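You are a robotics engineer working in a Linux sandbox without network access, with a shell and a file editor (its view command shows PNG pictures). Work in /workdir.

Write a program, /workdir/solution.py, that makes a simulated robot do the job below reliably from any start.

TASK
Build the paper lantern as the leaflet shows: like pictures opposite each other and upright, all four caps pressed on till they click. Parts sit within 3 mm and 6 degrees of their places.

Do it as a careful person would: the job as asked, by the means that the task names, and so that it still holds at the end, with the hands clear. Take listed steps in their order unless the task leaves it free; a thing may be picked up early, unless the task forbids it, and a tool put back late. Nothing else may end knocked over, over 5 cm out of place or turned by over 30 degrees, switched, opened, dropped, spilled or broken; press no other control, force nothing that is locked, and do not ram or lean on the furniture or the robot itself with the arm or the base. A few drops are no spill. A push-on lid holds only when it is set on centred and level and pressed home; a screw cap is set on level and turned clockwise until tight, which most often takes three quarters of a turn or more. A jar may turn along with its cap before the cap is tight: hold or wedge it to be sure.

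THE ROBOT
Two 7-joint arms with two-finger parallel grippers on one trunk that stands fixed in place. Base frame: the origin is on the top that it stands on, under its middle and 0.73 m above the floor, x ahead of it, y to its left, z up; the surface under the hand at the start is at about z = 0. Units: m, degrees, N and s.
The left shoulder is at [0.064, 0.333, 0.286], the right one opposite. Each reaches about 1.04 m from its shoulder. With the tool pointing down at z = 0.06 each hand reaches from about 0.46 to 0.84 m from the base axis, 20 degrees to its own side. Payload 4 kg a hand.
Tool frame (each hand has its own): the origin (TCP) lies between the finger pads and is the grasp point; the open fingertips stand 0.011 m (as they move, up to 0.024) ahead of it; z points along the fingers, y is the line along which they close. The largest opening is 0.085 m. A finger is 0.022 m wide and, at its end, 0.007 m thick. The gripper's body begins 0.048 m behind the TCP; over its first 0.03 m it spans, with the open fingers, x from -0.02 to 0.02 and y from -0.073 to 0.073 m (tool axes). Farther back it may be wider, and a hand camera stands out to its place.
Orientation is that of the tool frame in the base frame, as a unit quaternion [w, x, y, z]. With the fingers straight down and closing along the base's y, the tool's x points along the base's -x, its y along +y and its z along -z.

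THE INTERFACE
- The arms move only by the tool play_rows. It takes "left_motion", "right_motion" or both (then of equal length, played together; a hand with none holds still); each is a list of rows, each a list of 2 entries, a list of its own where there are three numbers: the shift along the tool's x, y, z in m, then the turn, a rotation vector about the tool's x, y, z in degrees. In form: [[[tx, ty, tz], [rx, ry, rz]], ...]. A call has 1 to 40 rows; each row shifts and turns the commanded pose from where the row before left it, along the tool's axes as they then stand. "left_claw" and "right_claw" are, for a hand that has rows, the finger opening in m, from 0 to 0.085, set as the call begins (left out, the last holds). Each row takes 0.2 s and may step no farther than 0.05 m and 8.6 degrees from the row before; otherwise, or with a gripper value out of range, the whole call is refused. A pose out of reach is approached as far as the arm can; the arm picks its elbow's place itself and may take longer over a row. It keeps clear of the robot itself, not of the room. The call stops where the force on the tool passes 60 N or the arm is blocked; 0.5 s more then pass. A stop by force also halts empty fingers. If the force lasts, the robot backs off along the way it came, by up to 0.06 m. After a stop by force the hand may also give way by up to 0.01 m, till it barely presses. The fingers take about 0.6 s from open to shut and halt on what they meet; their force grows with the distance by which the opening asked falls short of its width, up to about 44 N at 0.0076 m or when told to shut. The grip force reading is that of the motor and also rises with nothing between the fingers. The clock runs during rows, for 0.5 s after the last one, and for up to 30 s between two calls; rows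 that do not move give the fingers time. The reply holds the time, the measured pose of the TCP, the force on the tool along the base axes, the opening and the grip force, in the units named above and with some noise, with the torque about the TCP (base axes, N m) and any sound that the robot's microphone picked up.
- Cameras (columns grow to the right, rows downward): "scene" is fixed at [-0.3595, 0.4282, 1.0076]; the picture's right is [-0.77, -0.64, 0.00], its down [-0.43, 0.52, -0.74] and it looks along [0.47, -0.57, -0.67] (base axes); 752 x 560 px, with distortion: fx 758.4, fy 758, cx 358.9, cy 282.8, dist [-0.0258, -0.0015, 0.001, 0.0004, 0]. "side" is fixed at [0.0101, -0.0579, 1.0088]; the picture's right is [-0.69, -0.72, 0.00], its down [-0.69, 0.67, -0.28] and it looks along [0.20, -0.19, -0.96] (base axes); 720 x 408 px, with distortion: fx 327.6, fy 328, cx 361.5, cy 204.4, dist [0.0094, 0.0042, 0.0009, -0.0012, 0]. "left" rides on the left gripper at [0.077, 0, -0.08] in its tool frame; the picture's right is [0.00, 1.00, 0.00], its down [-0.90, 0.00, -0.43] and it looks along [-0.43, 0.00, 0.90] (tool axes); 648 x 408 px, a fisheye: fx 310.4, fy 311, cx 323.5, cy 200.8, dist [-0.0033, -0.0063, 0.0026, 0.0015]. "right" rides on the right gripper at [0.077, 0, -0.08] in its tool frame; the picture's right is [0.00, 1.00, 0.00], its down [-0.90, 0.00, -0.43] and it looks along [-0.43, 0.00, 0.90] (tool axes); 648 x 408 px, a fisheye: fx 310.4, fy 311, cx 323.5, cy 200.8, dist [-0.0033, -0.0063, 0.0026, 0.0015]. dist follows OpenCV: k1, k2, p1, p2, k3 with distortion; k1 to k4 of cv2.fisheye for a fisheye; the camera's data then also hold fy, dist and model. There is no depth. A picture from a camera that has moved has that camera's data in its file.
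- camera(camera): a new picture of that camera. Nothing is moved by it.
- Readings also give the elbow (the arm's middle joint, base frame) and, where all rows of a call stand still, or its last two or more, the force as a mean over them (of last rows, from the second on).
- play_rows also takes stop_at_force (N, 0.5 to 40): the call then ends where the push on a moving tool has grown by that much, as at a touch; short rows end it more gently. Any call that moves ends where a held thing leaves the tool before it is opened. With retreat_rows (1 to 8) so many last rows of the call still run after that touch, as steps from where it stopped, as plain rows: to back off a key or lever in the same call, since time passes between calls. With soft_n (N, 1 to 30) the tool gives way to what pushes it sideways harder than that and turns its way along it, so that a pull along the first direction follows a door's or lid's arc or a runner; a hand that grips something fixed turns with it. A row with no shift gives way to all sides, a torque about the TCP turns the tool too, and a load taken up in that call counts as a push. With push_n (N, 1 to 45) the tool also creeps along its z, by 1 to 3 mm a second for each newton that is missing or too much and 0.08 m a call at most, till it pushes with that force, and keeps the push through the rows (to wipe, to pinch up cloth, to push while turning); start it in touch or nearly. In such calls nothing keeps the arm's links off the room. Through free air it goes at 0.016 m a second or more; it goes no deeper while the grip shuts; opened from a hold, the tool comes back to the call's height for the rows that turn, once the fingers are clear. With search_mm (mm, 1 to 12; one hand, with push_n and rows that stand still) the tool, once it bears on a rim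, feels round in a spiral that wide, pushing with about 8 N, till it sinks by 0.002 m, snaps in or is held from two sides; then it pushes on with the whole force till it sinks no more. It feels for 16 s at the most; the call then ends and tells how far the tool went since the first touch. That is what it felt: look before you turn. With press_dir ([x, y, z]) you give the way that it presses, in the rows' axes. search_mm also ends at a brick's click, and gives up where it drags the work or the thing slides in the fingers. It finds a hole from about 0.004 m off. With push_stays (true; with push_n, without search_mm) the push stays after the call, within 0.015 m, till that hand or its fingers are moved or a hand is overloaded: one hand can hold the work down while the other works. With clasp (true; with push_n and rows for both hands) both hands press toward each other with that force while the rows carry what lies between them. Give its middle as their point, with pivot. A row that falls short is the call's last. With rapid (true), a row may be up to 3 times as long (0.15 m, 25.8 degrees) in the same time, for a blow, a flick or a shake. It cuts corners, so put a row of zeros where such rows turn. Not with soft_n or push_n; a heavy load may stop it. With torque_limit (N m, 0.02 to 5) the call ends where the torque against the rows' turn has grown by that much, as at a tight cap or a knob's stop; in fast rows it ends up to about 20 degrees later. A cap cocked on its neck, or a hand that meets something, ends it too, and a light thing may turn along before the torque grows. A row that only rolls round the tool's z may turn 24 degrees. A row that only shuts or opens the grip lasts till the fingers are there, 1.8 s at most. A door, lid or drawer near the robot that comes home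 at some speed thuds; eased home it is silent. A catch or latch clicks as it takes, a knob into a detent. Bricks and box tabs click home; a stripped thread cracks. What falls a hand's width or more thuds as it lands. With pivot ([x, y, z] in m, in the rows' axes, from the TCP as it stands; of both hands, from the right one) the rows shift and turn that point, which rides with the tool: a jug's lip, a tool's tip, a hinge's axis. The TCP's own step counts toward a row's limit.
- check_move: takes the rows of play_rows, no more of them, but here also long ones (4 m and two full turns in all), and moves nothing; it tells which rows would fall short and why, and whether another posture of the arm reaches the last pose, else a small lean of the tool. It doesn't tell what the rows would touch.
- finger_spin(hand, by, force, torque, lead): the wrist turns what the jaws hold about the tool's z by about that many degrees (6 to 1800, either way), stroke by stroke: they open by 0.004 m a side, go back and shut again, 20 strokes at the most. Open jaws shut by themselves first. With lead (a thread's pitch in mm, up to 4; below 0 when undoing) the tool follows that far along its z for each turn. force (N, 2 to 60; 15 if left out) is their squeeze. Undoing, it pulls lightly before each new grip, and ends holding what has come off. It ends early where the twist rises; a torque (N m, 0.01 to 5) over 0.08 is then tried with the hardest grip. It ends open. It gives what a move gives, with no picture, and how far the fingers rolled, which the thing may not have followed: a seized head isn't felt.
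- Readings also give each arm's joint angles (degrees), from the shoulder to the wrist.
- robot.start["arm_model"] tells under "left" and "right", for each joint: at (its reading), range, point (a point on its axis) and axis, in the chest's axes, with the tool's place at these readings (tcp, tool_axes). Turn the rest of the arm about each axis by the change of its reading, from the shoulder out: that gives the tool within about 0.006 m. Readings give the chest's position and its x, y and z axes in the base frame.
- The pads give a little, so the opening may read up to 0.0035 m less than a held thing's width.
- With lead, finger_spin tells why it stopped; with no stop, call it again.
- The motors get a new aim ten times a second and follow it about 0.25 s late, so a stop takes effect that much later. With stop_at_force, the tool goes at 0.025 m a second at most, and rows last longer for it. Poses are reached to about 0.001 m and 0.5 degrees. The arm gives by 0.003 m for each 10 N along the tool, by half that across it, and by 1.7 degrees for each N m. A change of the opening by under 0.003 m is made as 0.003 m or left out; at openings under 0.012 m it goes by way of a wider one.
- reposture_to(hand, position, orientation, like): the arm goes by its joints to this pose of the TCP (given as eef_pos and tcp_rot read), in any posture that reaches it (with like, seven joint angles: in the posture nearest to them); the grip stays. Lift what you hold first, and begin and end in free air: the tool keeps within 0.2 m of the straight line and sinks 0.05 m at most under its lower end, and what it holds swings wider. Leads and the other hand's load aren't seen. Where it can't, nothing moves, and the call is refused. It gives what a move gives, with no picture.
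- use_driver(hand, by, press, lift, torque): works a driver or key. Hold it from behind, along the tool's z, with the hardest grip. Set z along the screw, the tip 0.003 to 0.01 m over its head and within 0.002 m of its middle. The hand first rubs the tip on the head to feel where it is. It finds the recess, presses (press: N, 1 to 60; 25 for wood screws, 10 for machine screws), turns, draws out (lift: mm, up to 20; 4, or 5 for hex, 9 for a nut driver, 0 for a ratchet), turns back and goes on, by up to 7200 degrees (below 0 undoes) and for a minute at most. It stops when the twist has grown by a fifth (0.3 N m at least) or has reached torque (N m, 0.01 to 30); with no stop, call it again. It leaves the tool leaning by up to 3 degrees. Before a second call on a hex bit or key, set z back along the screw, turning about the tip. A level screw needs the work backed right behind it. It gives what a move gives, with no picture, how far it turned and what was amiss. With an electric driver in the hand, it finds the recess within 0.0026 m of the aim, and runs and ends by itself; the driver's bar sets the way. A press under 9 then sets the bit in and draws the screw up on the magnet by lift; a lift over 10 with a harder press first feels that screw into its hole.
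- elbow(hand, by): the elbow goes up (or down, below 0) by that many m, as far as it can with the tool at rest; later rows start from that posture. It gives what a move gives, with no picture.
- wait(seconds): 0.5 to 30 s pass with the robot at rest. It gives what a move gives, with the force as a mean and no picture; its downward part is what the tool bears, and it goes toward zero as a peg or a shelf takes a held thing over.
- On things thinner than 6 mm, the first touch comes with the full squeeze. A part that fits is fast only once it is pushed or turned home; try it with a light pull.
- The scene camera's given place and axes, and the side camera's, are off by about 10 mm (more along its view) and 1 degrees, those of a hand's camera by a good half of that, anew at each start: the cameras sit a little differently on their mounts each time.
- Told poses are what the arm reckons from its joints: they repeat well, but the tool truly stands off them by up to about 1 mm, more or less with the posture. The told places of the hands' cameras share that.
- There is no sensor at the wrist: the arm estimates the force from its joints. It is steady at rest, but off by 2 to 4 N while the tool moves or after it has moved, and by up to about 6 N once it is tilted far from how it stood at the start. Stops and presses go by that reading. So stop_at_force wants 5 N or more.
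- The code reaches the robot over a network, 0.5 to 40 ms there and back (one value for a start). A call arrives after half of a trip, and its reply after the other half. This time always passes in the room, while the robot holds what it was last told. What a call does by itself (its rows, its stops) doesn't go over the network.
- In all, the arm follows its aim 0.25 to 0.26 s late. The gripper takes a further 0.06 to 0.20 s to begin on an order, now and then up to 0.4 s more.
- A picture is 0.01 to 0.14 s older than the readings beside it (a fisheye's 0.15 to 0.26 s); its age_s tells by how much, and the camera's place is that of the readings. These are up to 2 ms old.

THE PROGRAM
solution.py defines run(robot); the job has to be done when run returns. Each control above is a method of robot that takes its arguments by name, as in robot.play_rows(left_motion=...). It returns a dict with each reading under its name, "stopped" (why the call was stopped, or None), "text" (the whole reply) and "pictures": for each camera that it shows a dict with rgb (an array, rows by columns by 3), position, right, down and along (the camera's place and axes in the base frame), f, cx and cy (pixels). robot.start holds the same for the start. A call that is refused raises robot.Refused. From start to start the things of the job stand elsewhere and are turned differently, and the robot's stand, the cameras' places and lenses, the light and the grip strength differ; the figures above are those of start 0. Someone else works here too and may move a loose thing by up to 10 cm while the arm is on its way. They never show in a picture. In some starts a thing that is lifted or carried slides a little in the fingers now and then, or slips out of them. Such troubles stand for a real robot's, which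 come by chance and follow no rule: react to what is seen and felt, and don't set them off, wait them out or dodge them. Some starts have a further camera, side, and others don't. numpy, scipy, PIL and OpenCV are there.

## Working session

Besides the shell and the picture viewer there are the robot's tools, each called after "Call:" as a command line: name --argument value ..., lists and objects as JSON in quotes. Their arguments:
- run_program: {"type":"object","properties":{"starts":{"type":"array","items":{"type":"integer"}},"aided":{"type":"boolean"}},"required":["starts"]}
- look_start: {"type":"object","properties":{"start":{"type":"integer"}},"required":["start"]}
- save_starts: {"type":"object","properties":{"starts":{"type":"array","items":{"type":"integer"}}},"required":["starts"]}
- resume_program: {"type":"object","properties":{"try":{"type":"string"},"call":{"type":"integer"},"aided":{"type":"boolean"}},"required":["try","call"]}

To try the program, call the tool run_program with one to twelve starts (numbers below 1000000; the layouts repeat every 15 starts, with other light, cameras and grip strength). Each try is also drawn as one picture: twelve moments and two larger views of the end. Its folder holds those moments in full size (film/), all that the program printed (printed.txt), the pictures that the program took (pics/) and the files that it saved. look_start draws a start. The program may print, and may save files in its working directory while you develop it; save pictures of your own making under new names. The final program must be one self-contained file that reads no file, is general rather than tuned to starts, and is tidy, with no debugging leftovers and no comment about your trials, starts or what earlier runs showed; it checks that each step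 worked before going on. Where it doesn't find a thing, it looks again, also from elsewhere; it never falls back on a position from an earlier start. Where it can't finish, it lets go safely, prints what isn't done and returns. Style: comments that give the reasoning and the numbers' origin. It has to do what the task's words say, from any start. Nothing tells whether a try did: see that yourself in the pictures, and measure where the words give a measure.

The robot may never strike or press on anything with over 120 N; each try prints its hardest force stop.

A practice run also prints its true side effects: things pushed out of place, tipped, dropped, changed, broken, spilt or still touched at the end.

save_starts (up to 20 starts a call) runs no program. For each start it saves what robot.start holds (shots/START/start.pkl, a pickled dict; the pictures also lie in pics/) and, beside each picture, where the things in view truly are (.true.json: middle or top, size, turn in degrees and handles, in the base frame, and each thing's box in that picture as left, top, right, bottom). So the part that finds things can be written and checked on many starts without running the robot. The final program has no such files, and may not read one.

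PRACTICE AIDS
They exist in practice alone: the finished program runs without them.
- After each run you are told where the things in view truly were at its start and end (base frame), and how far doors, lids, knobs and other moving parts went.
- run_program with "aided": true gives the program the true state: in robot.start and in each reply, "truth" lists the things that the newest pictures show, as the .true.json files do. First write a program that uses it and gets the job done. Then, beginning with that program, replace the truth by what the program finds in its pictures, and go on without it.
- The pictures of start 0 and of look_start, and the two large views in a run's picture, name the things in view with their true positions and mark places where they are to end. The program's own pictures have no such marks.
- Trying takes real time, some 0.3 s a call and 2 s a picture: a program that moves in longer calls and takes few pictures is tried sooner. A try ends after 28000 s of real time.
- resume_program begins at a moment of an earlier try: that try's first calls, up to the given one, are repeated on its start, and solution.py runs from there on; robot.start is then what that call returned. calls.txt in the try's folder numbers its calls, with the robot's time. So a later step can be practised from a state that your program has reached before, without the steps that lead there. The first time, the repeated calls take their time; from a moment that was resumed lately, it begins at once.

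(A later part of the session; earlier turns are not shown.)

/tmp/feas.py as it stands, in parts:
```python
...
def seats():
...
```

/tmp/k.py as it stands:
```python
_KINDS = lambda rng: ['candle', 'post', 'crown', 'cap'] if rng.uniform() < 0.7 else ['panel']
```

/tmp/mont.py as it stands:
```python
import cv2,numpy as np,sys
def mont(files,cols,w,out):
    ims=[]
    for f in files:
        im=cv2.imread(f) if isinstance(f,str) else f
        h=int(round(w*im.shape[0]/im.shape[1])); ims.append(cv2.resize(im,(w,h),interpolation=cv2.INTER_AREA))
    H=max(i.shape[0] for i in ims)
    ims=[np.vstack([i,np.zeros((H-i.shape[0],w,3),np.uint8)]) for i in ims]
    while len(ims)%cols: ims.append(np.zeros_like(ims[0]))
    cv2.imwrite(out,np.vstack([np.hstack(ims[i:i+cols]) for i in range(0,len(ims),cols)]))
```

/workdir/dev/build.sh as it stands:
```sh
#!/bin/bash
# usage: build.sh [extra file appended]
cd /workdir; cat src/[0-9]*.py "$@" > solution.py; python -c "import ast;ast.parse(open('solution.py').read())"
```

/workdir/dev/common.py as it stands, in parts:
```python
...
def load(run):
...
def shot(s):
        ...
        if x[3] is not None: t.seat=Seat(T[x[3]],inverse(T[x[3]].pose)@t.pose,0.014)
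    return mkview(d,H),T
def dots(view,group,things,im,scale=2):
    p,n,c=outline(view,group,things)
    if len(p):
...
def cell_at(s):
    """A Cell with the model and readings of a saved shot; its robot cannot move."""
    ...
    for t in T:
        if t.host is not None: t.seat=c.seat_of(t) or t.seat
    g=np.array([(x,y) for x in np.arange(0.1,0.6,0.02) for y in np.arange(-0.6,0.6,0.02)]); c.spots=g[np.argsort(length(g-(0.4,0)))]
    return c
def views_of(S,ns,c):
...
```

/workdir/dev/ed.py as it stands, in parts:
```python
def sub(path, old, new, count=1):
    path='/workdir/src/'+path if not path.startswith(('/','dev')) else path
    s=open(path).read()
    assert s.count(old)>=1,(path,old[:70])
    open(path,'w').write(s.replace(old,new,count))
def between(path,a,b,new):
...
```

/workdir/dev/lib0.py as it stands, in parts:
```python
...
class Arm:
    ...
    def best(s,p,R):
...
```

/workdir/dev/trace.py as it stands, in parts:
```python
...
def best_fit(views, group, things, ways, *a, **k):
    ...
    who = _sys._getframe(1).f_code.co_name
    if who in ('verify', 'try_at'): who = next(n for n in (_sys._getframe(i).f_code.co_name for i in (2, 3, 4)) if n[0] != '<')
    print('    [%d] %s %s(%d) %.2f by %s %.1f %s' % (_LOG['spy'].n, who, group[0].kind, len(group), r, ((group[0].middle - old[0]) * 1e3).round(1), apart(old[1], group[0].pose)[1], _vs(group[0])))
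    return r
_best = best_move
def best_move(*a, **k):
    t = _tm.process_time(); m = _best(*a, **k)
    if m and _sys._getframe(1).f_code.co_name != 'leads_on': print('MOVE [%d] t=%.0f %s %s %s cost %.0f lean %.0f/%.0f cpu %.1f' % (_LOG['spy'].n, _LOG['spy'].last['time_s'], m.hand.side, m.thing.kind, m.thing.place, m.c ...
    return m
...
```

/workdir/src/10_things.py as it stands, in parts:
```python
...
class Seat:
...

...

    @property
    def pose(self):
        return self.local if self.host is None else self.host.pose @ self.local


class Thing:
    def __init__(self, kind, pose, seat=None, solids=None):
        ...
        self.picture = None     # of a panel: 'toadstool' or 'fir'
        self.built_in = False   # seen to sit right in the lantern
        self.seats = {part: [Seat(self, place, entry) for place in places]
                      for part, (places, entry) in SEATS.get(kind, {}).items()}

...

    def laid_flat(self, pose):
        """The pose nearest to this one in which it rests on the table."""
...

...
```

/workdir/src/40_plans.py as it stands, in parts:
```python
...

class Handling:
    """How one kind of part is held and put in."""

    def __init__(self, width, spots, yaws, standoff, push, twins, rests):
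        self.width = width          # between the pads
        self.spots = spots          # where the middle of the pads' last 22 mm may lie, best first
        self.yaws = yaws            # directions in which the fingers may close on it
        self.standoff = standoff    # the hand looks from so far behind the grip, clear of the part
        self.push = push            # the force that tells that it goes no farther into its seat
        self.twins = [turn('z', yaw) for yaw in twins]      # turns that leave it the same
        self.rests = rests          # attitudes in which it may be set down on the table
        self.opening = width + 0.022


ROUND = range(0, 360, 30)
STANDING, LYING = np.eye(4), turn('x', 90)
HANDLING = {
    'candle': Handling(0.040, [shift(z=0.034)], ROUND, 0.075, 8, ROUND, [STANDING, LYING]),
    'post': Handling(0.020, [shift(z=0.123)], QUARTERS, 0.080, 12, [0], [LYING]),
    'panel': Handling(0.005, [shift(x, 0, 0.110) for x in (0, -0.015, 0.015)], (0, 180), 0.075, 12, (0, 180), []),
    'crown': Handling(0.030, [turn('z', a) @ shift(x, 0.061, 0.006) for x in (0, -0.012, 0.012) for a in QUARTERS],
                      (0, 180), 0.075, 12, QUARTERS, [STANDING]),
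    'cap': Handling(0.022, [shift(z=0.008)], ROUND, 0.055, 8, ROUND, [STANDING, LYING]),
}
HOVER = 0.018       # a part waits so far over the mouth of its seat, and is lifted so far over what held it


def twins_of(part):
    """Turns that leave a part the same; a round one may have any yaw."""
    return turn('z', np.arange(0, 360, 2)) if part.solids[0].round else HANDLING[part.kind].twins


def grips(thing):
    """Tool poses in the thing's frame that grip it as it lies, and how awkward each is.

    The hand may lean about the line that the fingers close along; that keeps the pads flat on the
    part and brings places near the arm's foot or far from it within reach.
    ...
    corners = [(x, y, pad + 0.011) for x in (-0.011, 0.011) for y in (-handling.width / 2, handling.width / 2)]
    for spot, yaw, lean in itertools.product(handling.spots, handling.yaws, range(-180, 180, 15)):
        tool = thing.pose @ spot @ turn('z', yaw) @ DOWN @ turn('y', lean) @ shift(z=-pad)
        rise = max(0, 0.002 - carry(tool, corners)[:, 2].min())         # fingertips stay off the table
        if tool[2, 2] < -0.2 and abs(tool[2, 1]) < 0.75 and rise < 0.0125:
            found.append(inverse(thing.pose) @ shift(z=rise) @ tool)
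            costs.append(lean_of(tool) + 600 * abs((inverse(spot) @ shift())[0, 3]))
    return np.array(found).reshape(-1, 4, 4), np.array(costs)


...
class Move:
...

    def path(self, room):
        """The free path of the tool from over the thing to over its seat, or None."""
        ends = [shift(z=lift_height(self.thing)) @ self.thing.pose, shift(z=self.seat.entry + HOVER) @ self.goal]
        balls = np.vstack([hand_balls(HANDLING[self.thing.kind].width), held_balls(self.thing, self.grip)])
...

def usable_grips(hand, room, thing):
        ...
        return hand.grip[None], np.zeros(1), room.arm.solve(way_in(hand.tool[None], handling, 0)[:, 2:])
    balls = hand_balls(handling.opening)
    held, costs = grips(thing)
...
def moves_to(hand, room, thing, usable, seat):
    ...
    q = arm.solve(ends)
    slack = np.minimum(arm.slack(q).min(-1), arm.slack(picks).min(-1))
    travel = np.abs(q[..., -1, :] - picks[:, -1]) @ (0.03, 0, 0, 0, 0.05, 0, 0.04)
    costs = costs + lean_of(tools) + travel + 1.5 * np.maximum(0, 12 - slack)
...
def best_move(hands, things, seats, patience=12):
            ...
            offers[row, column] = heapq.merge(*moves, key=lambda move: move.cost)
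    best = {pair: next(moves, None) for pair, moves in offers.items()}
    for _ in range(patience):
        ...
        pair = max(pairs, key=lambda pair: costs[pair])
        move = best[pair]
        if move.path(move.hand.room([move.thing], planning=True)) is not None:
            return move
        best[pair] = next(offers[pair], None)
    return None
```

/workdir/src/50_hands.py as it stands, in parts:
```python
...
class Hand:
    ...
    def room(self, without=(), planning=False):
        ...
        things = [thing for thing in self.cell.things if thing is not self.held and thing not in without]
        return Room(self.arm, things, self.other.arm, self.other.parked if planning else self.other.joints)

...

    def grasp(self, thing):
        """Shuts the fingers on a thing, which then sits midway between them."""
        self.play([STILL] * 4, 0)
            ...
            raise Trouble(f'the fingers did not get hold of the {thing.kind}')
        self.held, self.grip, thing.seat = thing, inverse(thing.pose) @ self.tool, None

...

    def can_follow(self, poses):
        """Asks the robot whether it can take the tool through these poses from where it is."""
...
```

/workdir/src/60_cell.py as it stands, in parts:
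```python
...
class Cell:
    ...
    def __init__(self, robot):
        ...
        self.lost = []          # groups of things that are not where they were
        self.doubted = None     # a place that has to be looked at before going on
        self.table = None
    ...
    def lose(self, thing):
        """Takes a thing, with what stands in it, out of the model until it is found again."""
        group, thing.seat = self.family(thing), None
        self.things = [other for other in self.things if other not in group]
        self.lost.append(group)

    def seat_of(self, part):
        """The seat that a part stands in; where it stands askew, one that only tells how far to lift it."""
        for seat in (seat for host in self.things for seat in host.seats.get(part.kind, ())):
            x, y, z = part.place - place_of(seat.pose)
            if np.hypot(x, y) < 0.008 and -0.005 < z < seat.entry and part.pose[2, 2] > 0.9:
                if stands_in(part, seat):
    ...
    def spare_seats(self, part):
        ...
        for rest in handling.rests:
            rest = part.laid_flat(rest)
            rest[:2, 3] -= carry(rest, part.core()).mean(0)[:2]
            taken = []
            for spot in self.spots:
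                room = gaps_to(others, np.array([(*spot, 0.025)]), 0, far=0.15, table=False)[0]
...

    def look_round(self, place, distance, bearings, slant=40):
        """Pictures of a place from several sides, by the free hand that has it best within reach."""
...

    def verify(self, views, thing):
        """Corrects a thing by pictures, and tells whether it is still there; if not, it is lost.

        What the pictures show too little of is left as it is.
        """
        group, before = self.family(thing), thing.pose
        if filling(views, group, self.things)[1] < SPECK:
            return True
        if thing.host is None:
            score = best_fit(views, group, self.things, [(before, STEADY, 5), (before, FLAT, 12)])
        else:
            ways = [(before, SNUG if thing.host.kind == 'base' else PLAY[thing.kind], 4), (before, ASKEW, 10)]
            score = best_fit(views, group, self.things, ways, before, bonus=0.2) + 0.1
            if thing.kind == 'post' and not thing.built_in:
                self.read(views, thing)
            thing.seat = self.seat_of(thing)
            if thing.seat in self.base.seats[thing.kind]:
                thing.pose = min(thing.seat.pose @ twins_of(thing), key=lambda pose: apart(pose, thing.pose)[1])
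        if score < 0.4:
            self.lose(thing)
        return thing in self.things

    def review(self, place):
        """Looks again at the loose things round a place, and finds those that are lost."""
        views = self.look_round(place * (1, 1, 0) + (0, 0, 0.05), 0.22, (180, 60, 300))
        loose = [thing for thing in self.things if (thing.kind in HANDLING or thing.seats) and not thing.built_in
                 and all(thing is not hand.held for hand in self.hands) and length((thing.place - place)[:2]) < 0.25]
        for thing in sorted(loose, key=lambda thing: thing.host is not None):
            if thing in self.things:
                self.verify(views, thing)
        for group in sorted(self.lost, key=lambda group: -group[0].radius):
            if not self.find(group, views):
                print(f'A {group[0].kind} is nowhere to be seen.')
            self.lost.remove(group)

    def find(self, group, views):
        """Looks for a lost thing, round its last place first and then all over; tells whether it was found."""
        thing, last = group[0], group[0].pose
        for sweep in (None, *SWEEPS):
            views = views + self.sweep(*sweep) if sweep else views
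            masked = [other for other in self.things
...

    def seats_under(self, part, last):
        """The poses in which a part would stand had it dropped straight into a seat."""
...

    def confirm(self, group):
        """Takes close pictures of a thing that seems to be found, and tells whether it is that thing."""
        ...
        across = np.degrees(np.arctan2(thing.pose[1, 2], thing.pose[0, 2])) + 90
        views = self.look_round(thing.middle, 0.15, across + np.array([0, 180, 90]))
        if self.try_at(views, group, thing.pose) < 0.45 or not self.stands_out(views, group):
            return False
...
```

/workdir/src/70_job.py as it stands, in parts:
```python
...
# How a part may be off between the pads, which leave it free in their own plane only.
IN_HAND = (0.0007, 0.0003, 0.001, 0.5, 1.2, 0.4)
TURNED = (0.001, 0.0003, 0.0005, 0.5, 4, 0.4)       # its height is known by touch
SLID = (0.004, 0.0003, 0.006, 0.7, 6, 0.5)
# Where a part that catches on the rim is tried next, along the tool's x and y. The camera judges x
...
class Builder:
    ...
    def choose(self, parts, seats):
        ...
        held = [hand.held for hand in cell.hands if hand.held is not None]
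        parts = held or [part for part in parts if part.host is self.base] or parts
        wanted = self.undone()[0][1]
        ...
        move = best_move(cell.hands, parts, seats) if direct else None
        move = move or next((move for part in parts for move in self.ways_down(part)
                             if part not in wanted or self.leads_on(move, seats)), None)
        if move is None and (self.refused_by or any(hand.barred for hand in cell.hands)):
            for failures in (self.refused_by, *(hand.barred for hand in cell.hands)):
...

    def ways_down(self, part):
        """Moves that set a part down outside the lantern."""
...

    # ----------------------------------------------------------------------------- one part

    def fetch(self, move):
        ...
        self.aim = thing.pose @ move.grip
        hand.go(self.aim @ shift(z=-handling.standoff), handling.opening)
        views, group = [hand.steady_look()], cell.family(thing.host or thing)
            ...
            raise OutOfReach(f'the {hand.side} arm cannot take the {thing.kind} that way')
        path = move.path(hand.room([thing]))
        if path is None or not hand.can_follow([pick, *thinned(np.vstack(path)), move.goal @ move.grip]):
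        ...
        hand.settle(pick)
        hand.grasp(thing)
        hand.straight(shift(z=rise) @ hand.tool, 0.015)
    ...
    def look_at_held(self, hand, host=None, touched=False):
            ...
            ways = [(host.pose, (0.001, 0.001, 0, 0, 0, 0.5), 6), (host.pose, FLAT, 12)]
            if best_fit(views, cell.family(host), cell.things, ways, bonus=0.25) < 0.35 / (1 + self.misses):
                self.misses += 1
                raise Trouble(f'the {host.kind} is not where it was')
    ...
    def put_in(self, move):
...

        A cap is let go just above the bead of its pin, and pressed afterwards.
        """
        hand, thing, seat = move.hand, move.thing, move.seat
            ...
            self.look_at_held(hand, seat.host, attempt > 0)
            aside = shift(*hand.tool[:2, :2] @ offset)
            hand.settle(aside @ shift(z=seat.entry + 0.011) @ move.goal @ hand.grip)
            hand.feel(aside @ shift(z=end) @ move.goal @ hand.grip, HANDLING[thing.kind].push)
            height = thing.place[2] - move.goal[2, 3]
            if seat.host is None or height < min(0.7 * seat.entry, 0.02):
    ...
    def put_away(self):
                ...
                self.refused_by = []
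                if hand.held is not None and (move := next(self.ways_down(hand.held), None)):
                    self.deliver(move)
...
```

```bash
cd /workdir; cat runs/019_*/printed.txt runs/020_start3[1457]/printed.txt runs/020_start40/printed.txt | grep -E "^    \[[0-9]+\] (best_fit|verify)" | python3 -c "
import sys,re,collections,numpy as np
D=collections.defaultdict(list)
for l in sys.stdin:
    m=re.match(r'    \[\d+\] (\w+) ([a-z ]+)\((\d+)\) ([\d.]+)',l)
    if m: D[m[2]].append(float(m[4]))
for k in sorted(D):
    v=np.sort(D[k]); print(k,len(v),v[:12],np.median(v))
"; grep -E "^(Going|NOTE|MOVE)|look_at_held|fetch" runs/021_start44/printed.txt | sed -n '12,60p' | cut -c1-190
```

```text
base 114 [0.61 0.63 0.63 0.64 0.64 0.64 0.65 0.68 0.68 0.69 0.69 0.69] 0.78
candle 8 [0.72 0.77 0.77 0.79 0.79 0.79 0.91 0.93] 0.79
cap 58 [0.   0.   0.43 0.48 0.5  0.6  0.6  0.62 0.64 0.67 0.68 0.69] 0.8
crown 8 [0.67 0.71 0.78 0.81 0.82 0.84 0.84 0.87] 0.815
panel 42 [0.   0.   0.34 0.67 0.68 0.74 0.76 0.77 0.77 0.78 0.79 0.8 ] 0.9
panel rack 27 [0.5  0.56 0.62 0.63 0.65 0.66 0.66 0.67 0.67 0.67 0.68 0.69] 0.72
post 32 [0.79 0.81 0.85 0.87 0.87 0.87 0.88 0.88 0.88 0.88 0.88 0.88] 0.89
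post rack 24 [0.65 0.71 0.76 0.77 0.83 0.84 0.85 0.86 0.87 0.87 0.88 0.88] 0.88
MOVE [215] t=314 right post [0.424 0.224 0.01 ] cost 4 lean 0/0 cpu 0.5
    [223] fetch post rack(5) 0.84 by [0.  0.9 0. ] 0.3 
    [223] fetch post(1) 0.95 by [ 0.1 -0.2  0. ] 0.1 err [ 0.   1.  -0.5] 0.0 t0 
    [238] look_at_held post(1) 0.68 by [ 0.5 -0.   0.1] 0.4 err [0.1 0.8 0. ] -0.0 t0 
    [242] look_at_held post(1) 0.71 by [0.1 0.1 0.1] 0.1 err [-0.4  0.1  0.8] 0.0 t0 
    [242] look_at_held base(2) 0.87 by [-0.2  0.2  0. ] 0.0 err [0.  0.3 0.1] -0.1 t0 
MOVE [255] t=365 left post [0.435 0.177 0.01 ] cost 3 lean 0/0 cpu 0.5
    [263] fetch post rack(4) 0.89 by [-0.4 -0.6 -0. ] 0.0 
    [263] fetch post(1) 0.93 by [ 0.2 -0.6 -0. ] 0.4 err [-0.1  0.2 -0.5] 0.0 t0 
    [278] look_at_held post(1) 0.93 by [0.1 0.2 0.1] 0.1 err [-0.3  0.6  0.1] 0.1 t0 
    [282] look_at_held post(1) 0.93 by [0.1 0.2 0. ] 0.1 err [-0.5  0.1  0.1] -0.0 t1 
    [282] look_at_held base(3) 0.81 by [-0.2 -0.4  0. ] 0.1 err [-0.  -0.1  0.1] -0.1 t0 
MOVE [295] t=409 left post [0.401 0.322 0.01 ] cost 2 lean 0/0 cpu 0.5
    [299] fetch post rack(3) 0.86 by [0.1 0.1 0. ] 0.1 
    [299] fetch post(1) 0.88 by [-0.  -0.1 -0. ] 0.1 err [ 0.  -0.  -0.5] 0.5 t0 
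    [314] look_at_held post(1) 0.69 by [-0.3  0.1 -0.1] 0.2 err [-0.5  0.6 -0.4] 0.5 t0 
NOTE dropping post at [0.477 0.244 0.327] call 316
Going on after this: the post slipped out of the left hand
MOVE [349] t=488 left post [0.412 0.273 0.01 ] cost 1 lean 0/0 cpu 0.2
    [353] fetch post rack(2) 0.89 by [0.2 0.2 0. ] 0.1 
    [353] fetch post(1) 0.91 by [-0.2  0.1 -0. ] 0.2 err [ 0.2  0.5 -0.5] 0.3 t0 
    [368] look_at_held post(1) 0.72 by [-0.1  0.2  0. ] 0.3 err [0.1 0.7 0.3] 0.3 t0 
    [372] look_at_held post(1) 0.87 by [-0.1  0.  -0. ] 0.1 err [-0.2  1.2  0.3] 0.0 t1 
    [372] look_at_held base(4) 0.86 by [-0.2  0.5  0. ] 0.1 err [-0.2  0.1  0.1] -0.0 t0 
MOVE [385] t=525 left post [0.489 0.225 0.009] cost 107 lean 9/90 cpu 0.7
    [389] fetch post(1) 0.91 by [0.  0.2 0. ] 0.1 err [-0.1  1.1  0.3] 0.0 t82 
    [404] look_at_held post(1) 0.84 by [0.9 0.  0.1] 0.4 err [ 0.3  0.8 -0. ] -0.3 t82 
    [408] look_at_held post(1) 0.65 by [ 0.4 -0.3  0. ] 0.4 err [-0.  -0.  -0.6] 1.4 t0 
    [408] look_at_held post rack(1) 0.00 by [0. 0. 0.] 0.0 
Going on after this: the post rack is not where it was
Going on after this: the post slipped out of the left hand
MOVE [435] t=600 left post [0.305 0.507 0.01 ] cost 55 lean 15/15 cpu 1.5
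MOVE [435] t=600 left post [0.305 0.507 0.01 ] cost 55 lean 15/15 cpu 3.4
MOVE [435] t=600 left post [0.305 0.507 0.01 ] cost 69 lean 30/30 cpu 0.1
```

```bash
cd /workdir; cp -r src /tmp/src_021; cat > /tmp/e.py <<'EOF'
import sys; sys.path.insert(0,'dev')
from ed import *
# --- fallen things
sub(T,'''    def laid_flat(self, pose):''','''    @property
    def fallen(self):
        """Neither in a seat nor upright on the table."""
        return self.seat is None and (self.pose[2, 2] < 0.99 or self.place[2] > 0.003)

    def laid_flat(self, pose):''')
between(P,'class Handling:','HOVER =','''class Handling:
    """How one kind of part is held and put in."""

    def __init__(self, width, spots, others, yaws, standoff, push, twins, rests):
        self.width = width          # between the pads
        self.spots = spots          # where the middle of the pads' last 22 mm may lie
        self.others = others        # more such spots, for a part that has fallen
        self.yaws = yaws            # directions in which the fingers may close on it
        self.standoff = standoff    # the hand looks from so far behind the grip, clear of the part
        self.push = push            # the force that tells that it goes no farther into its seat
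        self.twins = [turn('z', yaw) for yaw in twins]      # turns that leave it the same
        self.rests = rests          # attitudes in which it may be set down on the table


def on_axis(*heights):
    return [shift(z=height) for height in heights]


def on_bars(*offsets):
    return [turn('z', yaw) @ shift(x, 0.061, 0.006) for x in offsets for yaw in QUARTERS]


ROUND = range(0, 360, 30)
STANDING, LYING = np.eye(4), turn('x', 90)
HANDLING = {
    'candle': Handling(0.040, on_axis(0.034), on_axis(0.044, 0.022), ROUND, 0.075, 8, ROUND, [STANDING, LYING]),
    'post': Handling(0.020, on_axis(0.123), on_axis(0.136, 0.105, 0.085, 0.065, 0.045, 0.026), QUARTERS,
                     0.080, 12, [0], [LYING]),
    'panel': Handling(0.005, [shift(x, 0, 0.110) for x in (0, -0.015, 0.015)],
                      [shift(x, 0, z) for x in (-0.036, 0.036) for z in (0.114, 0.08)], (0, 180),
                      0.075, 12, (0, 180), []),
    'crown': Handling(0.030, on_bars(0, -0.012, 0.012), on_bars(-0.026, 0.026), (0, 180),
                      0.075, 12, QUARTERS, [STANDING]),
    'cap': Handling(0.022, on_axis(0.008), [], ROUND, 0.055, 8, ROUND, [STANDING, LYING]),
}
''')
sub(P,'''def grips(thing):''','''def opening_for(thing):
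    """A part that has fallen often lies close to something, so the fingers go down closer to it."""
    return HANDLING[thing.kind].width + (0.009 if thing.fallen else 0.022)


def grips(thing):''')
sub(P,'''    for spot, yaw, lean in itertools.product(handling.spots, handling.yaws, range(-180, 180, 15)):
''','''    spots = [(spot, 0) for spot in handling.spots] + [(spot, 15) for spot in handling.others if thing.fallen]
    for (spot, cost), yaw, lean in itertools.product(spots, handling.yaws, range(-180, 180, 15)):
''')
sub(P,"costs.append(lean_of(tool) + 600","costs.append(cost + lean_of(tool) + 600")
sub(P,"if tool[2, 2] < -0.2 and abs(tool[2, 1]) < 0.75 and rise < 0.0125:","if lean_of(tool) < STEEPEST and abs(tool[2, 1]) < 0.85 and rise < 0.0125:")
sub(P,"HOVER = 0.018 ","STEEPEST = 70       # a hand that leans more sees too little of the seat, and its wrist comes near the table\nHOVER = 0.018 ")
sub(P,"balls = hand_balls(handling.opening)","balls = hand_balls(opening_for(thing))")
sub(P,"    slack = np.minimum(arm.slack(q).min(-1), arm.slack(picks).min(-1))\n","    slack = np.minimum(arm.slack(q).min(-1), arm.slack(picks).min(-1)) * (lean_of(tools) < STEEPEST)\n")
sub(J,"hand.go(self.aim @ shift(z=-handling.standoff), handling.opening)","hand.go(self.aim @ shift(z=-handling.standoff), opening_for(thing))")
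sub(J,"parts = held or [part for part in parts if part.host is self.base] or parts","parts = held or [part for part in parts if part.host is self.base or part.fallen][:1] or parts")
sub(C,'''            rest = part.laid_flat(rest)
''','''            rest = part.laid_flat(max(rest @ turn('z', QUARTERS), key=lambda pose: pose[2, :3] @ part.pose[2, :3]))
''')
# --- in-hand spreads, nominal grip
sub(J,'''IN_HAND = (0.0007, 0.0003, 0.001, 0.5, 1.2, 0.4)
TURNED = (0.001, 0.0003, 0.0005, 0.5, 4, 0.4)       # its height is known by touch
SLID = (0.004, 0.0003, 0.006, 0.7, 6, 0.5)''','''IN_HAND = (0.0007, 0.0003, 0.001, 0.3, 1.2, 0)
TURNED = (0.001, 0.0003, 0.0005, 0.3, 4, 0)         # its height is known by touch
SLID = (0.004, 0.0003, 0.006, 0.3, 6, 0)''')
sub(H,'''    def grasp(self, thing):
        """Shuts the fingers on a thing, which then sits midway between them."""''','''    def grasp(self, thing, grip):
        """Shuts the fingers on a thing, which then sits midway between them."""''')
sub(H,"thing, inverse(thing.pose) @ self.tool, None","thing, grip, None")
sub(J,"hand.grasp(thing)","hand.grasp(thing, move.grip)")
sub(H,'''    def can_follow(self, poses):''','''    def creep(self, target, force):
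        """Goes down in steps of 1.5 mm, and tells whether it met something.

        The force is read at rest, where it is good to 1 N, so this feels a far lighter touch.
        """
        forces = []
        for row in rows_through([self.tool, *spaced([self.tool, target], 0.0015)]):
            self.play([row, STILL, STILL])
            forces.append(self.reading('contact_force')[2])
            if forces[-1] - np.median(forces) > force:
                return True
        return False

    def can_follow(self, poses):''')
sub(J,'''        A cap is let go just above the bead of its pin, and pressed afterwards.
        """''','''        A cap is let go just above the bead of its pin, and pressed afterwards. A panel that catches by
        one corner turns in the fingers from about 6 N on and would prise the posts apart, so it creeps in.
        """''')
sub(J,'''            aside = shift(*hand.tool[:2, :2] @ offset)
            hand.settle(aside @ shift(z=seat.entry + 0.011) @ move.goal @ hand.grip)
            hand.feel(aside @ shift(z=end) @ move.goal @ hand.grip, HANDLING[thing.kind].push)
''','''            home = shift(*hand.tool[:2, :2] @ offset) @ move.goal @ hand.grip
            hand.settle(shift(z=seat.entry + 0.011) @ home)
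            if not (thing.kind == 'panel' and hand.creep(shift(z=seat.entry - 0.007) @ home, 3 + 0.5 * attempt)):
                hand.feel(shift(z=end) @ home, HANDLING[thing.kind].push)
''')
sub(J,'''            if best_fit(views, cell.family(host), cell.things, ways, bonus=0.25) < 0.35 / (1 + self.misses):
''','''            group = cell.family(host)
            if filling(views, group, cell.things)[1] > SPECK and best_fit(
                    views, group, cell.things, ways, bonus=0.25) < 0.35 / (1 + self.misses):
''')
# --- lost hosts stay in the way
sub(C,'''        self.doubted = None     # a place''','''        self.fences = []        # round lost hosts, which are in the way still
        self.doubted = None     # a place''')
sub(C,'''        self.lost.append(group)

''','''        self.lost.append(group)
        if thing.seats:         # it may have been moved by 0.1 m
            top = max(carry(member.pose, member.skin())[:, 2].max() for member in group)
            drum = lathe([(thing.radius + 0.1, 0), (thing.radius + 0.1, top)], (0, 0, 0), 'table')
            self.fences.append(Thing('fence', thing.pose, solids=[drum]))

''')
sub(H,"return Room(self.arm, things, self.other.arm, self.other.parked if planning else self.other.joints)","other = self.other.parked if planning else self.other.joints\n        return Room(self.arm, things + self.cell.fences, self.other.arm, other)")
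between(C,'    def verify(self','    def seats_under','''    def verify(self, views, thing):
        """Corrects a thing by pictures, and tells whether it is still there; if not, it is lost.

        What the pictures show too little of is left as it is. A dark part on the dark crown or base
        has little outline to agree with.
        """
        group, before = self.family(thing), thing.pose
        if filling(views, group, self.things)[1] < SPECK:
            return True
        if thing.host is None:
            there = best_fit(views, group, self.things, [(before, STEADY, 5), (before, FLAT, 12)]) > 0.4
        else:
            ways = [(before, SNUG if thing.host.kind == 'base' else PLAY[thing.kind], 4), (before, ASKEW, 10)]
            there = best_fit(views, group, self.things, ways, before, bonus=0.2) > (0.5 if thing.pale else 0.3)
            if thing.kind == 'post' and not thing.built_in:
                self.read(views, thing)
            thing.seat = self.seat_of(thing)
            if thing.seat in self.base.seats[thing.kind]:
                thing.pose = min(thing.seat.pose @ twins_of(thing), key=lambda pose: apart(pose, thing.pose)[1])
        if not there:
            self.lose(thing)
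        return there

    def review(self, place):
        """Looks again at the loose things round a place, and finds those that are lost.

        What is built in counts as loose until panels hold the posts and hide the candle.
        """
        views = self.look_round(place * (1, 1, 0) + (0, 0, 0.05), 0.22, (180, 60, 300))
        walled = any(panel.built_in for panel in self.all('panel'))
        loose = [thing for thing in self.things if (thing.kind in HANDLING or thing.seats)
                 and not (thing.built_in and walled) and all(thing is not hand.held for hand in self.hands)
                 and length((thing.place - place)[:2]) < 0.25]
        for thing in sorted(loose, key=lambda thing: thing.host is not None):
            if thing in self.things:
                self.verify(views, thing)
        for group in sorted(self.lost, key=lambda group: -group[0].radius):
            if not self.find(group, views):
                raise Stuck(f'a {group[0].kind} is nowhere to be seen')
            self.lost.remove(group)
        self.fences = []

    def find(self, group, views):
        """Looks for a lost thing, round its last place first and then all over; tells whether it was found.

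        Only when a clear find cannot be had will a poorer one do.
        """
        thing, last = group[0], group[0].pose
        for sweep, least in zip((None, *SWEEPS), (0.6, 0.6, 0.52, 0.45)):
            views = views + self.sweep(*sweep) if sweep else views
            masked = [other for other in self.things
                      if other.pale == thing.pale or other.kind == 'leaflet' or thing.seats]
            area = Map(views, masked, *(((0.3, 0), 0.9, 0.006) if sweep else (place_of(last), 0.3, 0.004)), self.table)
            if thing.seats:
                move_group(group, on_table(0, 0, yaw_of(last) - PERIODS[thing.kind] / 2))
                poses = [pose @ thing.pose for pose, _ in area.candidates(group, 3)]
            else:
                poses = self.seats_under(thing, last) + area.landings(thing, self.things, 0.06 if sweep else 0.22)
            self.things += group
            found = False
            try:
                tried = [(self.try_at(views, group, pose), thing.pose) for pose in poses]
                for score, pose in sorted(tried, key=lambda pair: -pair[0]):
                    move_group(group, pose)
                    if found := score > 0.25 and self.has_room(thing) and self.confirm(group, least):
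                        return True
            finally:
                if not found:
                    self.things = [other for other in self.things if other not in group]
                    move_group(group, last)
        return False

''')
sub(C,"def confirm(self, group):","def confirm(self, group, least):")
sub(C,"views = self.look_round(thing.middle, 0.15, across + np.array([0, 180, 90]))\n        if self.try_at(views, group, thing.pose) < 0.45 or","views = self.look_round(thing.middle, 0.28 if thing.seats else 0.15, across + np.array([0, 180, 90]))\n        if self.try_at(views, group, thing.pose) < least or")
sub('dev/trace.py',"""    if who in ('verify', 'try_at'): who = next(n for n in (_sys._getframe(i).f_code.co_name for i in (2, 3, 4)) if n[0] != '<')
""","""    if who in ('verify', 'try_at'):
        f = _sys._getframe(2)
        while f.f_code.co_name[0] == '<': f = f.f_back
        who = f.f_code.co_name
""")
EOF
python /tmp/e.py && dev/build.sh && grep -n "\.opening\b" src/*.py; export OPENBLAS_NUM_THREADS=1; time python /tmp/c1.py 021_start30 021_start36 021_start39 021_start42 021_start44 | cut -c1-220
```

```text
021_start30 put in 1 candle [ 0.161 -0.197  0.02 ] [ 0.74  -0.672 -0.   ] [ 0.672  0.74  -0.   ] [([0.168, -0.204, 0.02], 90)]
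   left grips 162 usable 0 [] moves [0] spare 0
   right grips 162 usable 0 [] moves [0] spare 0
021_start36 put in 1 post [0.434 0.098 0.019] [ 0.649 -0.754  0.105] [0.72  0.653 0.238] [([0.435, 0.097, 0.019], 84)]
   left grips 140 usable 6 [15.0, 16.0, 27.0] moves [0] spare 5
   right grips 140 usable 25 [15.0, 16.0, 25.0, 27.0, 38.0, 41.0] moves [0] spare 8
021_start39 put in 1 post [0.561 0.004 0.037] [ 0.323 -0.946 -0.001] [-0.009 -0.004  1.   ] [([0.563, 0.003, 0.036], 90)]
   left grips 126 usable 16 [1.0, 15.0, 30.0, 45.0] moves [0] spare 0
   right grips 126 usable 12 [1.0, 15.0, 30.0] moves [0] spare 0
021_start42 put in 1 post [ 0.426 -0.377  0.035] [-0.993  0.117  0.026] [0.118 0.992 0.038] [([0.426, -0.377, 0.036], 89)]
   left grips 126 usable 0 [] moves [0] spare 0
   right grips 126 usable 7 [3.0, 17.0, 32.0, 47.0] moves [0] spare 0
021_start44 put in 1 post [0.25  0.444 0.01 ] [-0.658 -0.753 -0.   ] [ 0.753 -0.658 -0.   ] [([0.25, 0.443, 0.01], 90)]
   left grips 126 usable 20 [15.0, 30.0, 45.0] moves [0] spare 5
   right grips 126 usable 0 [] moves [0] spare 0
real	0m50.078s
user	0m45.029s
sys	0m0.762s
```

```bash
cd /workdir; cat > /tmp/e.py <<'EOF'
import sys; sys.path.insert(0,'dev')
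from ed import *
between(P,"    spots = [(spot, 0) for spot","    return np.array(found)",'''    spots = [(spot, 0) for spot in handling.spots] + [(spot, 15) for spot in handling.others if thing.fallen]
    rest = thing.laid_flat(thing.pose)
    for (spot, cost), yaw, lean in itertools.product(spots, handling.yaws, range(-180, 180, 15)):
        tool = rest @ spot @ turn('z', yaw) @ DOWN @ turn('y', lean) @ shift(z=-pad)
        rise = max(0, 0.002 - carry(tool, corners)[:, 2].min())         # fingertips stay off what it rests on
        grip = inverse(rest) @ shift(z=rise) @ tool
        tool = thing.pose @ grip
        if lean_of(tool) < STEEPEST and abs(tool[2, 1]) < 0.85 and rise < 0.0125:
            found.append(grip)
            costs.append(cost + lean_of(tool) + 600 * abs((inverse(spot) @ shift())[0, 3]))
''')
EOF
python /tmp/e.py; dev/build.sh; cat > /tmp/c2.py <<'EOF'
import sys; sys.path.insert(0,'/workdir/dev')
from common import *
for r in sys.argv[1:]:
    S=load(r); ns=list(S); n=ns[-1]; c=cell_at(S[n]); b=Builder(c)
    first=[m for m in ns if S[m]['tag'].endswith('fetch')][0]; c.spots=Map(views_of(S,ns[:8],c),[],(0.4,0),0.6,0.02).bare_spots()
    for p in c.all('panel'): p.picture=p.picture or 'fir'
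    for k in range(3):
        name,parts,seats=b.undone()[0]; t=time.time()
        try: m=b.choose(parts,seats)
        except (Stuck,Trouble) as e: print(r,e,'%.1fs'%(time.time()-t)); break
        print(r,m.hand.side,m.thing.kind,m.thing.middle,m.thing.pose[:3,2],'->',m.seat.host and m.seat.host.kind,place_of(m.goal),m.goal[:3,2],'grip z %.3f lean %.0f/%.0f'%(m.grip[2,3],lean_of(m.thing.pose@m.grip),lean_of(m.goal@m.grip)),'%.1fs'%(time.time()-t))
        m.thing.pose,m.thing.seat=m.goal,m.seat
        if m.seat.host is c.base: break
EOF
export OPENBLAS_NUM_THREADS=1; python /tmp/c2.py 021_start30 021_start36 021_start39 021_start42 021_start44 | cut -c1-220; python /tmp/c1.py 021_start30 021_start36 021_start39 021_start42 021_start44 | cut -c1-120
```

```text
021_start30 neither arm can bring the candle to its place 17.6s
021_start36 neither arm can bring the post to its place 62.3s
021_start39 neither arm can bring the post to its place 17.9s
021_start42 right post [ 0.426 -0.377  0.035] [-0.993  0.117  0.026] -> None [0.58  0.159 0.01 ] [-1.  0.  0.] grip z 0.045 lean 3/0 57.8s
021_start42 right post [0.496 0.159 0.01 ] [-1.  0.  0.] -> base [ 0.447 -0.324  0.012] [0. 0. 1.] grip z 0.135 lean 60/30 0.8s
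021_start44 neither arm can bring the post to its place 9.8s
021_start30 put in 1 candle [ 0.161 -0.197  0.02 ] [ 0.74  -0.672 -0.   ] [ 0.672  0.74  -0.   ] [([0.168, -0.204, 0.02]
   left grips 162 usable 0 [] moves [0] spare 0
   right grips 162 usable 0 [] moves [0] spare 0
021_start36 put in 1 post [0.434 0.098 0.019] [ 0.649 -0.754  0.105] [0.72  0.653 0.238] [([0.435, 0.097, 0.019], 84)]
   left grips 140 usable 11 [15.0, 16.0, 27.0] moves [0] spare 10
   right grips 140 usable 37 [15.0, 16.0, 25.0, 27.0, 38.0, 41.0] moves [0] spare 12
021_start39 put in 1 post [0.561 0.004 0.037] [ 0.323 -0.946 -0.001] [-0.009 -0.004  1.   ] [([0.563, 0.003, 0.036], 90)
   left grips 126 usable 51 [1.0, 15.0, 30.0, 45.0] moves [0] spare 12
   right grips 126 usable 41 [1.0, 15.0, 30.0, 45.0] moves [0] spare 10
021_start42 put in 1 post [ 0.426 -0.377  0.035] [-0.993  0.117  0.026] [0.118 0.992 0.038] [([0.426, -0.377, 0.036], 89
   left grips 126 usable 0 [] moves [0] spare 0
   right grips 126 usable 18 [3.0, 17.0, 32.0, 47.0] moves [0] spare 20
021_start44 put in 1 post [0.25  0.444 0.01 ] [-0.658 -0.753 -0.   ] [ 0.753 -0.658 -0.   ] [([0.25, 0.443, 0.01], 90)]
   left grips 126 usable 20 [15.0, 30.0, 45.0] moves [0] spare 5
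   right grips 126 usable 0 [] moves [0] spare 0
```

View /tmp/v.png

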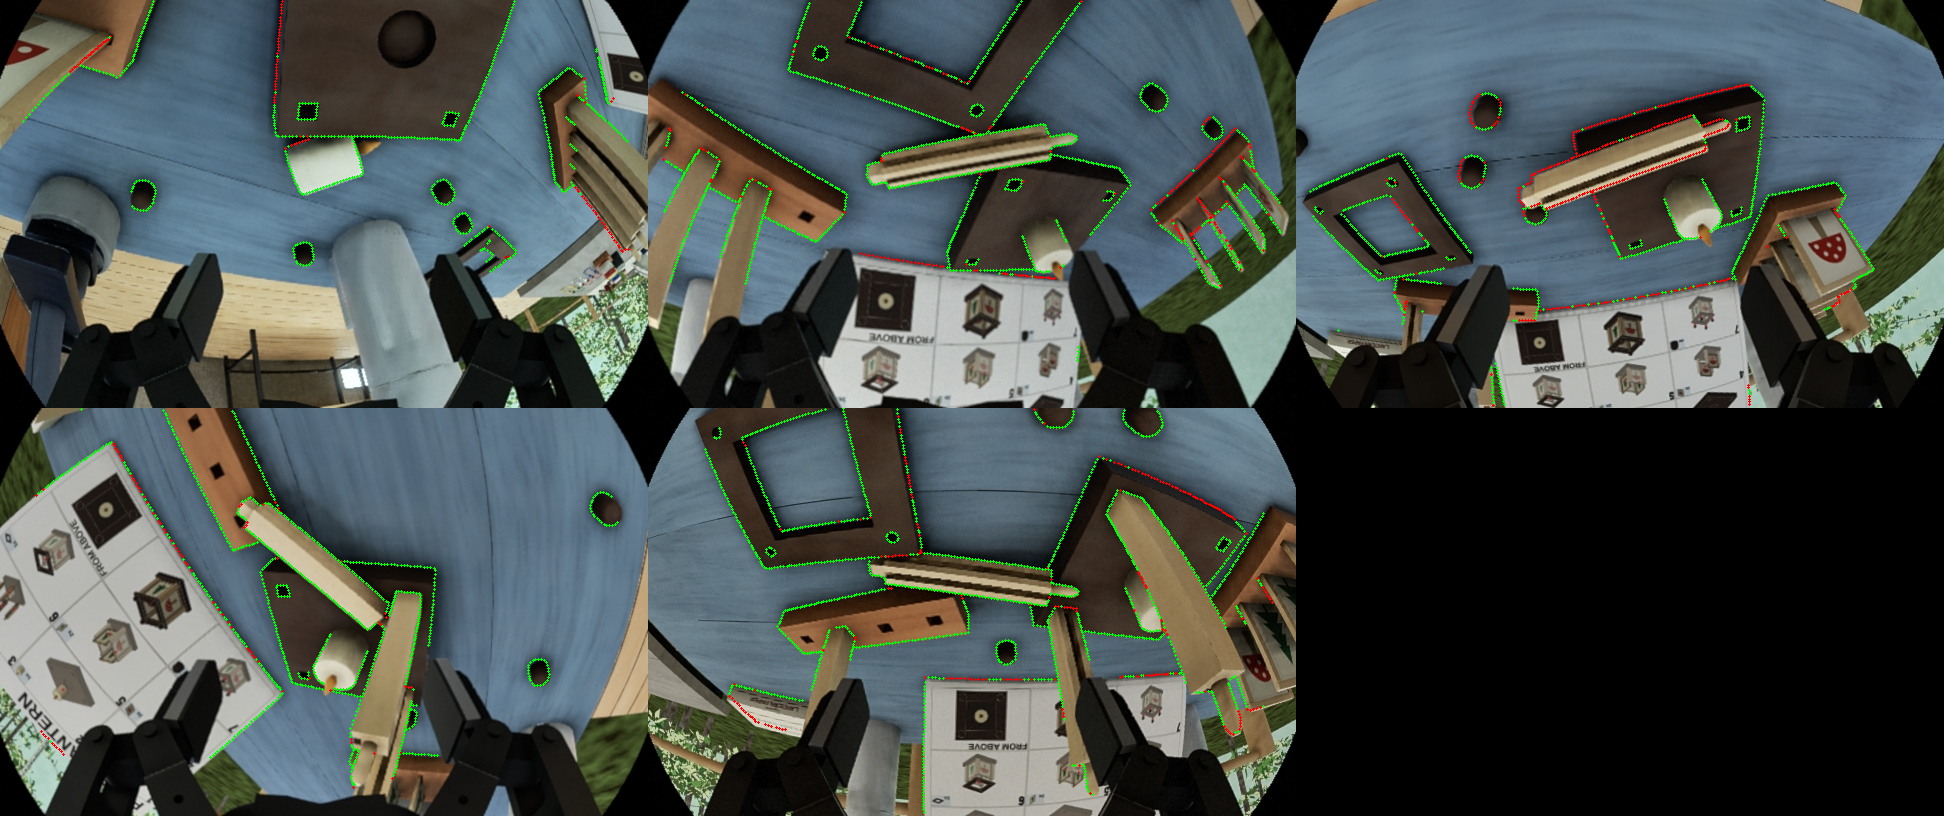

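```bash
cd /workdir; cat > /tmp/e.py <<'EOF'
import sys; sys.path.insert(0,'dev')
from ed import *
between(T,'''    @property
    def fallen(self):''','    def laid_flat','')
sub(T,'''        self.built_in = False   # seen to sit right in the lantern
''','''        self.built_in = False   # seen to sit right in the lantern
        self.strayed = False    # has fallen or been moved, and may lie anyhow
''')
sub(C,"group, thing.seat = self.family(thing), None\n","group, thing.seat, thing.strayed = self.family(thing), None, True\n")
for f in (P,J):
    s=open('/workdir/src/'+f).read(); open('/workdir/src/'+f,'w').write(s.replace('.fallen','.strayed'))
between(P,"    spots = [(spot, 0) for spot","        rise = max(0",'''    spots = [(spot, 0, 0) for spot in handling.spots]
    if thing.strayed:
        spots += [(spot, 0, 15) for spot in handling.others]
        spots += [(handling.spots[0], aside, 15) for aside in (-0.005, 0.005) if thing.solids[0].round]
    rest = thing.laid_flat(thing.pose)
    for (spot, aside, cost), yaw, lean in itertools.product(spots, handling.yaws, range(-180, 180, 15)):
        tool = rest @ spot @ turn('z', yaw) @ DOWN @ turn('y', lean) @ shift(aside, 0, -pad)
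''')
between(P,"def best_move(","    best = {pair",'''def offers_for(hands, thing, seats):
    """For each seat, the moves by which any hand may bring a thing there, best first."""
    able = [hand for hand in hands if hand.held is thing] or hands
    rooms = [hand.room([thing], planning=True) for hand in able]
    usable = [usable_grips(hand, room, thing) for hand, room in zip(able, rooms)]
    for seat in seats:
        moves = [moves_to(hand, room, thing, held, seat) for hand, room, held in zip(able, rooms, usable)]
        yield heapq.merge(*moves, key=lambda move: move.cost)


def best_move(hands, things, seats, patience=12):
    """The move to make next, when any of the things may go to any of the seats; or None.

    All things are paired with seats at once, so that the last ones are still within one arm's
    reach. The hardest pair goes first, while there is most room round the seats.
    """
    offers = {(row, column): moves for row, thing in enumerate(things)
              for column, moves in enumerate(offers_for(hands, thing, seats))}
''')
sub(P,'''        move = best[pair]
        if move.path(move.hand.room([move.thing], planning=True)) is not None:
            return move
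''','''        if best[pair].path() is not None:
            return best[pair]
''')
sub(P,'''    def path(self, room):
        """The free path of the tool from over the thing to over its seat, or None."""
''','''    def path(self):
        """The free path of the tool from over the thing to over its seat, or None."""
        room = self.hand.room([self.thing], planning=True)
''')
sub(J,"move.path(hand.room([thing]))","move.path()")
between(J,"        move = move or next((move for part in parts","        if move is None and (self.refused_by",'''        for further in (1, 2) if parts[0] in wanted else (0,):
            move = move or next(filter(None, (self.way_down(part, seats, further) for part in parts)), None)
''')
between(J,"    def ways_down(","    # ----------------------------------------------------------------------------- one part",'''    def way_down(self, part, seats=(), further=0, upright=False):
        """The best move that sets a part down outside the lantern, or None.

        If further is given, so many more moves at most have to bring it on to one of the seats. A
        post that lies awkwardly needs two: it is laid where it can be stood up in its rack.
        """
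        spare = [seat for seat in self.cell.spare_seats(part) if seat.host not in self.refused_by
                 and (seat.pose[2, 2] > 0.9 or not upright)]
        moves = filter(None, (next(moves, None) for moves in offers_for(self.cell.hands, part, spare)))
        return next((move for move in sorted(moves, key=lambda move: move.cost + 90 * (move.goal[2, 2] < 0.9))
                     if (not further or self.leads_on(move, seats, further)) and move.path() is not None), None)

    def leads_on(self, move, seats, further):
        """Whether a part could go on to one of the seats from where a move leaves it."""
        cell, things, there = self.cell, self.cell.things, Thing(move.thing.kind, move.goal, move.seat)
        cell.things, there.strayed = [there if thing is move.thing else thing for thing in things], move.thing.strayed
        onward = self.way_down(there, seats, further - 1, True) if further > 1 else best_move(cell.hands, [there], seats)
        cell.things = things
        return onward is not None

''')
sub(J,"(move := next(self.ways_down(hand.held), None))","(move := self.way_down(hand.held))")
between(C,"            taken = []\n","    def look_round",'''            skin, taken = carry(rest, part.skin(0.03)), []
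            for spot in self.spots:
                if len(taken) < 8 and all(length(spot - other) > 0.1 for other in taken):
                    poses = [on_table(*spot, yaw) for yaw in (range(0, 360, 45) if rest[2, 2] < 0.5 else [0])]
                    poses = [pose for pose in poses if gaps_to(others, carry(pose, skin), 0, table=False).min() > 0.03]
                    taken += [spot] * bool(poses)
                    yield from (Seat(None, pose @ rest, 0.004) for pose in poses)

''')
sub('dev/trace.py',"if m and _sys._getframe(1).f_code.co_name != 'leads_on': print(","if m: print(")
between('dev/trace.py',"_best = best_move","    if m: print(","_choose = Builder.choose\ndef _chosen(*a, **k):\n    t = _tm.process_time(); m = _choose(*a, **k)\n")
sub('dev/trace.py',"    return m\ndef _after_cal","    return m\nBuilder.choose = _chosen\ndef _after_cal")
sub('dev/trace.py',"'MOVE [%d] t=%.0f %s %s %s cost","'MOVE [%d] t=%.0f %s %s %s to %s cost")
sub('dev/trace.py',"m.thing.place, m.cost,","m.thing.place, m.seat.host.kind if m.seat.host else place_of(m.goal), m.cost,")
sub('dev/common.py',"        if t.host is not None: t.seat=c.seat_of(t) or t.seat\n","        if t.host is not None: t.seat=c.seat_of(t) or t.seat\n        t.strayed=t.pose[2,2]<0.95\n")
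EOF
python /tmp/e.py; dev/build.sh; export OPENBLAS_NUM_THREADS=1; python /tmp/c2.py 021_start30 021_start36 021_start39 021_start42 021_start44 | cut -c1-220
```

```text
021_start30 neither arm can bring the candle to its place 1.5s
021_start36 right post [0.434 0.098 0.019] [ 0.649 -0.754  0.105] -> None [ 0.616 -0.062  0.01 ] [-0.707 -0.707  0.   ] grip z 0.045 lean 15/0 8.8s
021_start36 left post [ 0.558 -0.12   0.01 ] [-0.707 -0.707  0.   ] -> post rack [0.377 0.344 0.01 ] [0. 0. 1.] grip z 0.072 lean 30/60 7.1s
021_start36 left post [0.377 0.344 0.094] [0. 0. 1.] -> base [0.427 0.049 0.012] [0. 0. 1.] grip z 0.137 lean 0/0 0.4s
021_start39 right post [0.561 0.004 0.037] [ 0.323 -0.946 -0.001] -> None [ 0.521 -0.18   0.01 ] [ 0. -1.  0.] grip z 0.026 lean 1/0 4.7s
021_start39 right post [ 0.521 -0.264  0.01 ] [ 0. -1.  0.] -> base [0.553 0.014 0.012] [0. 0. 1.] grip z 0.148 lean 60/30 2.1s
021_start42 right post [ 0.426 -0.377  0.035] [-0.993  0.117  0.026] -> None [0.62  0.079 0.01 ] [-1.  0.  0.] grip z 0.026 lean 3/0 12.1s
021_start42 right post [0.536 0.079 0.01 ] [-1.  0.  0.] -> base [ 0.447 -0.324  0.012] [0. 0. 1.] grip z 0.075 lean 45/45 3.2s
021_start44 left post [0.25  0.444 0.01 ] [-0.658 -0.753 -0.   ] -> None [0.321 0.14  0.01 ] [0. 1. 0.] grip z 0.022 lean 15/15 12.2s
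021_start44 left post [0.321 0.224 0.01 ] [0. 1. 0.] -> post rack [0.424 0.224 0.01 ] [0. 0. 1.] grip z 0.133 lean 45/45 6.8s
021_start44 right post [0.424 0.224 0.094] [0. 0. 1.] -> base [ 0.422 -0.052  0.012] [0. 0. 1.] grip z 0.137 lean 0/0 1.0s
```

```bash
cd /workdir; cat > /tmp/e.py <<'EOF'
import sys; sys.path.insert(0,'dev')
from ed import *
sub(P,"on_axis(0.136, 0.105, 0.085, 0.065, 0.045, 0.026)","on_axis(0.085, 0.105, 0.065, 0.136, 0.045, 0.026)")
sub(P,"[(spot, 0, 15) for spot in handling.others]","[(spot, 0, 10 + 3 * rank) for rank, spot in enumerate(handling.others)]")
sub(P,"# more such spots, for a part that has fallen","# more such spots, best first, for a part that has strayed")
EOF
python /tmp/e.py; echo "_KINDS = lambda rng: ['post']" > /tmp/k.py; dev/build.sh dev/trace.py dev/drop.py /tmp/k.py
```

```text
(no output)
```

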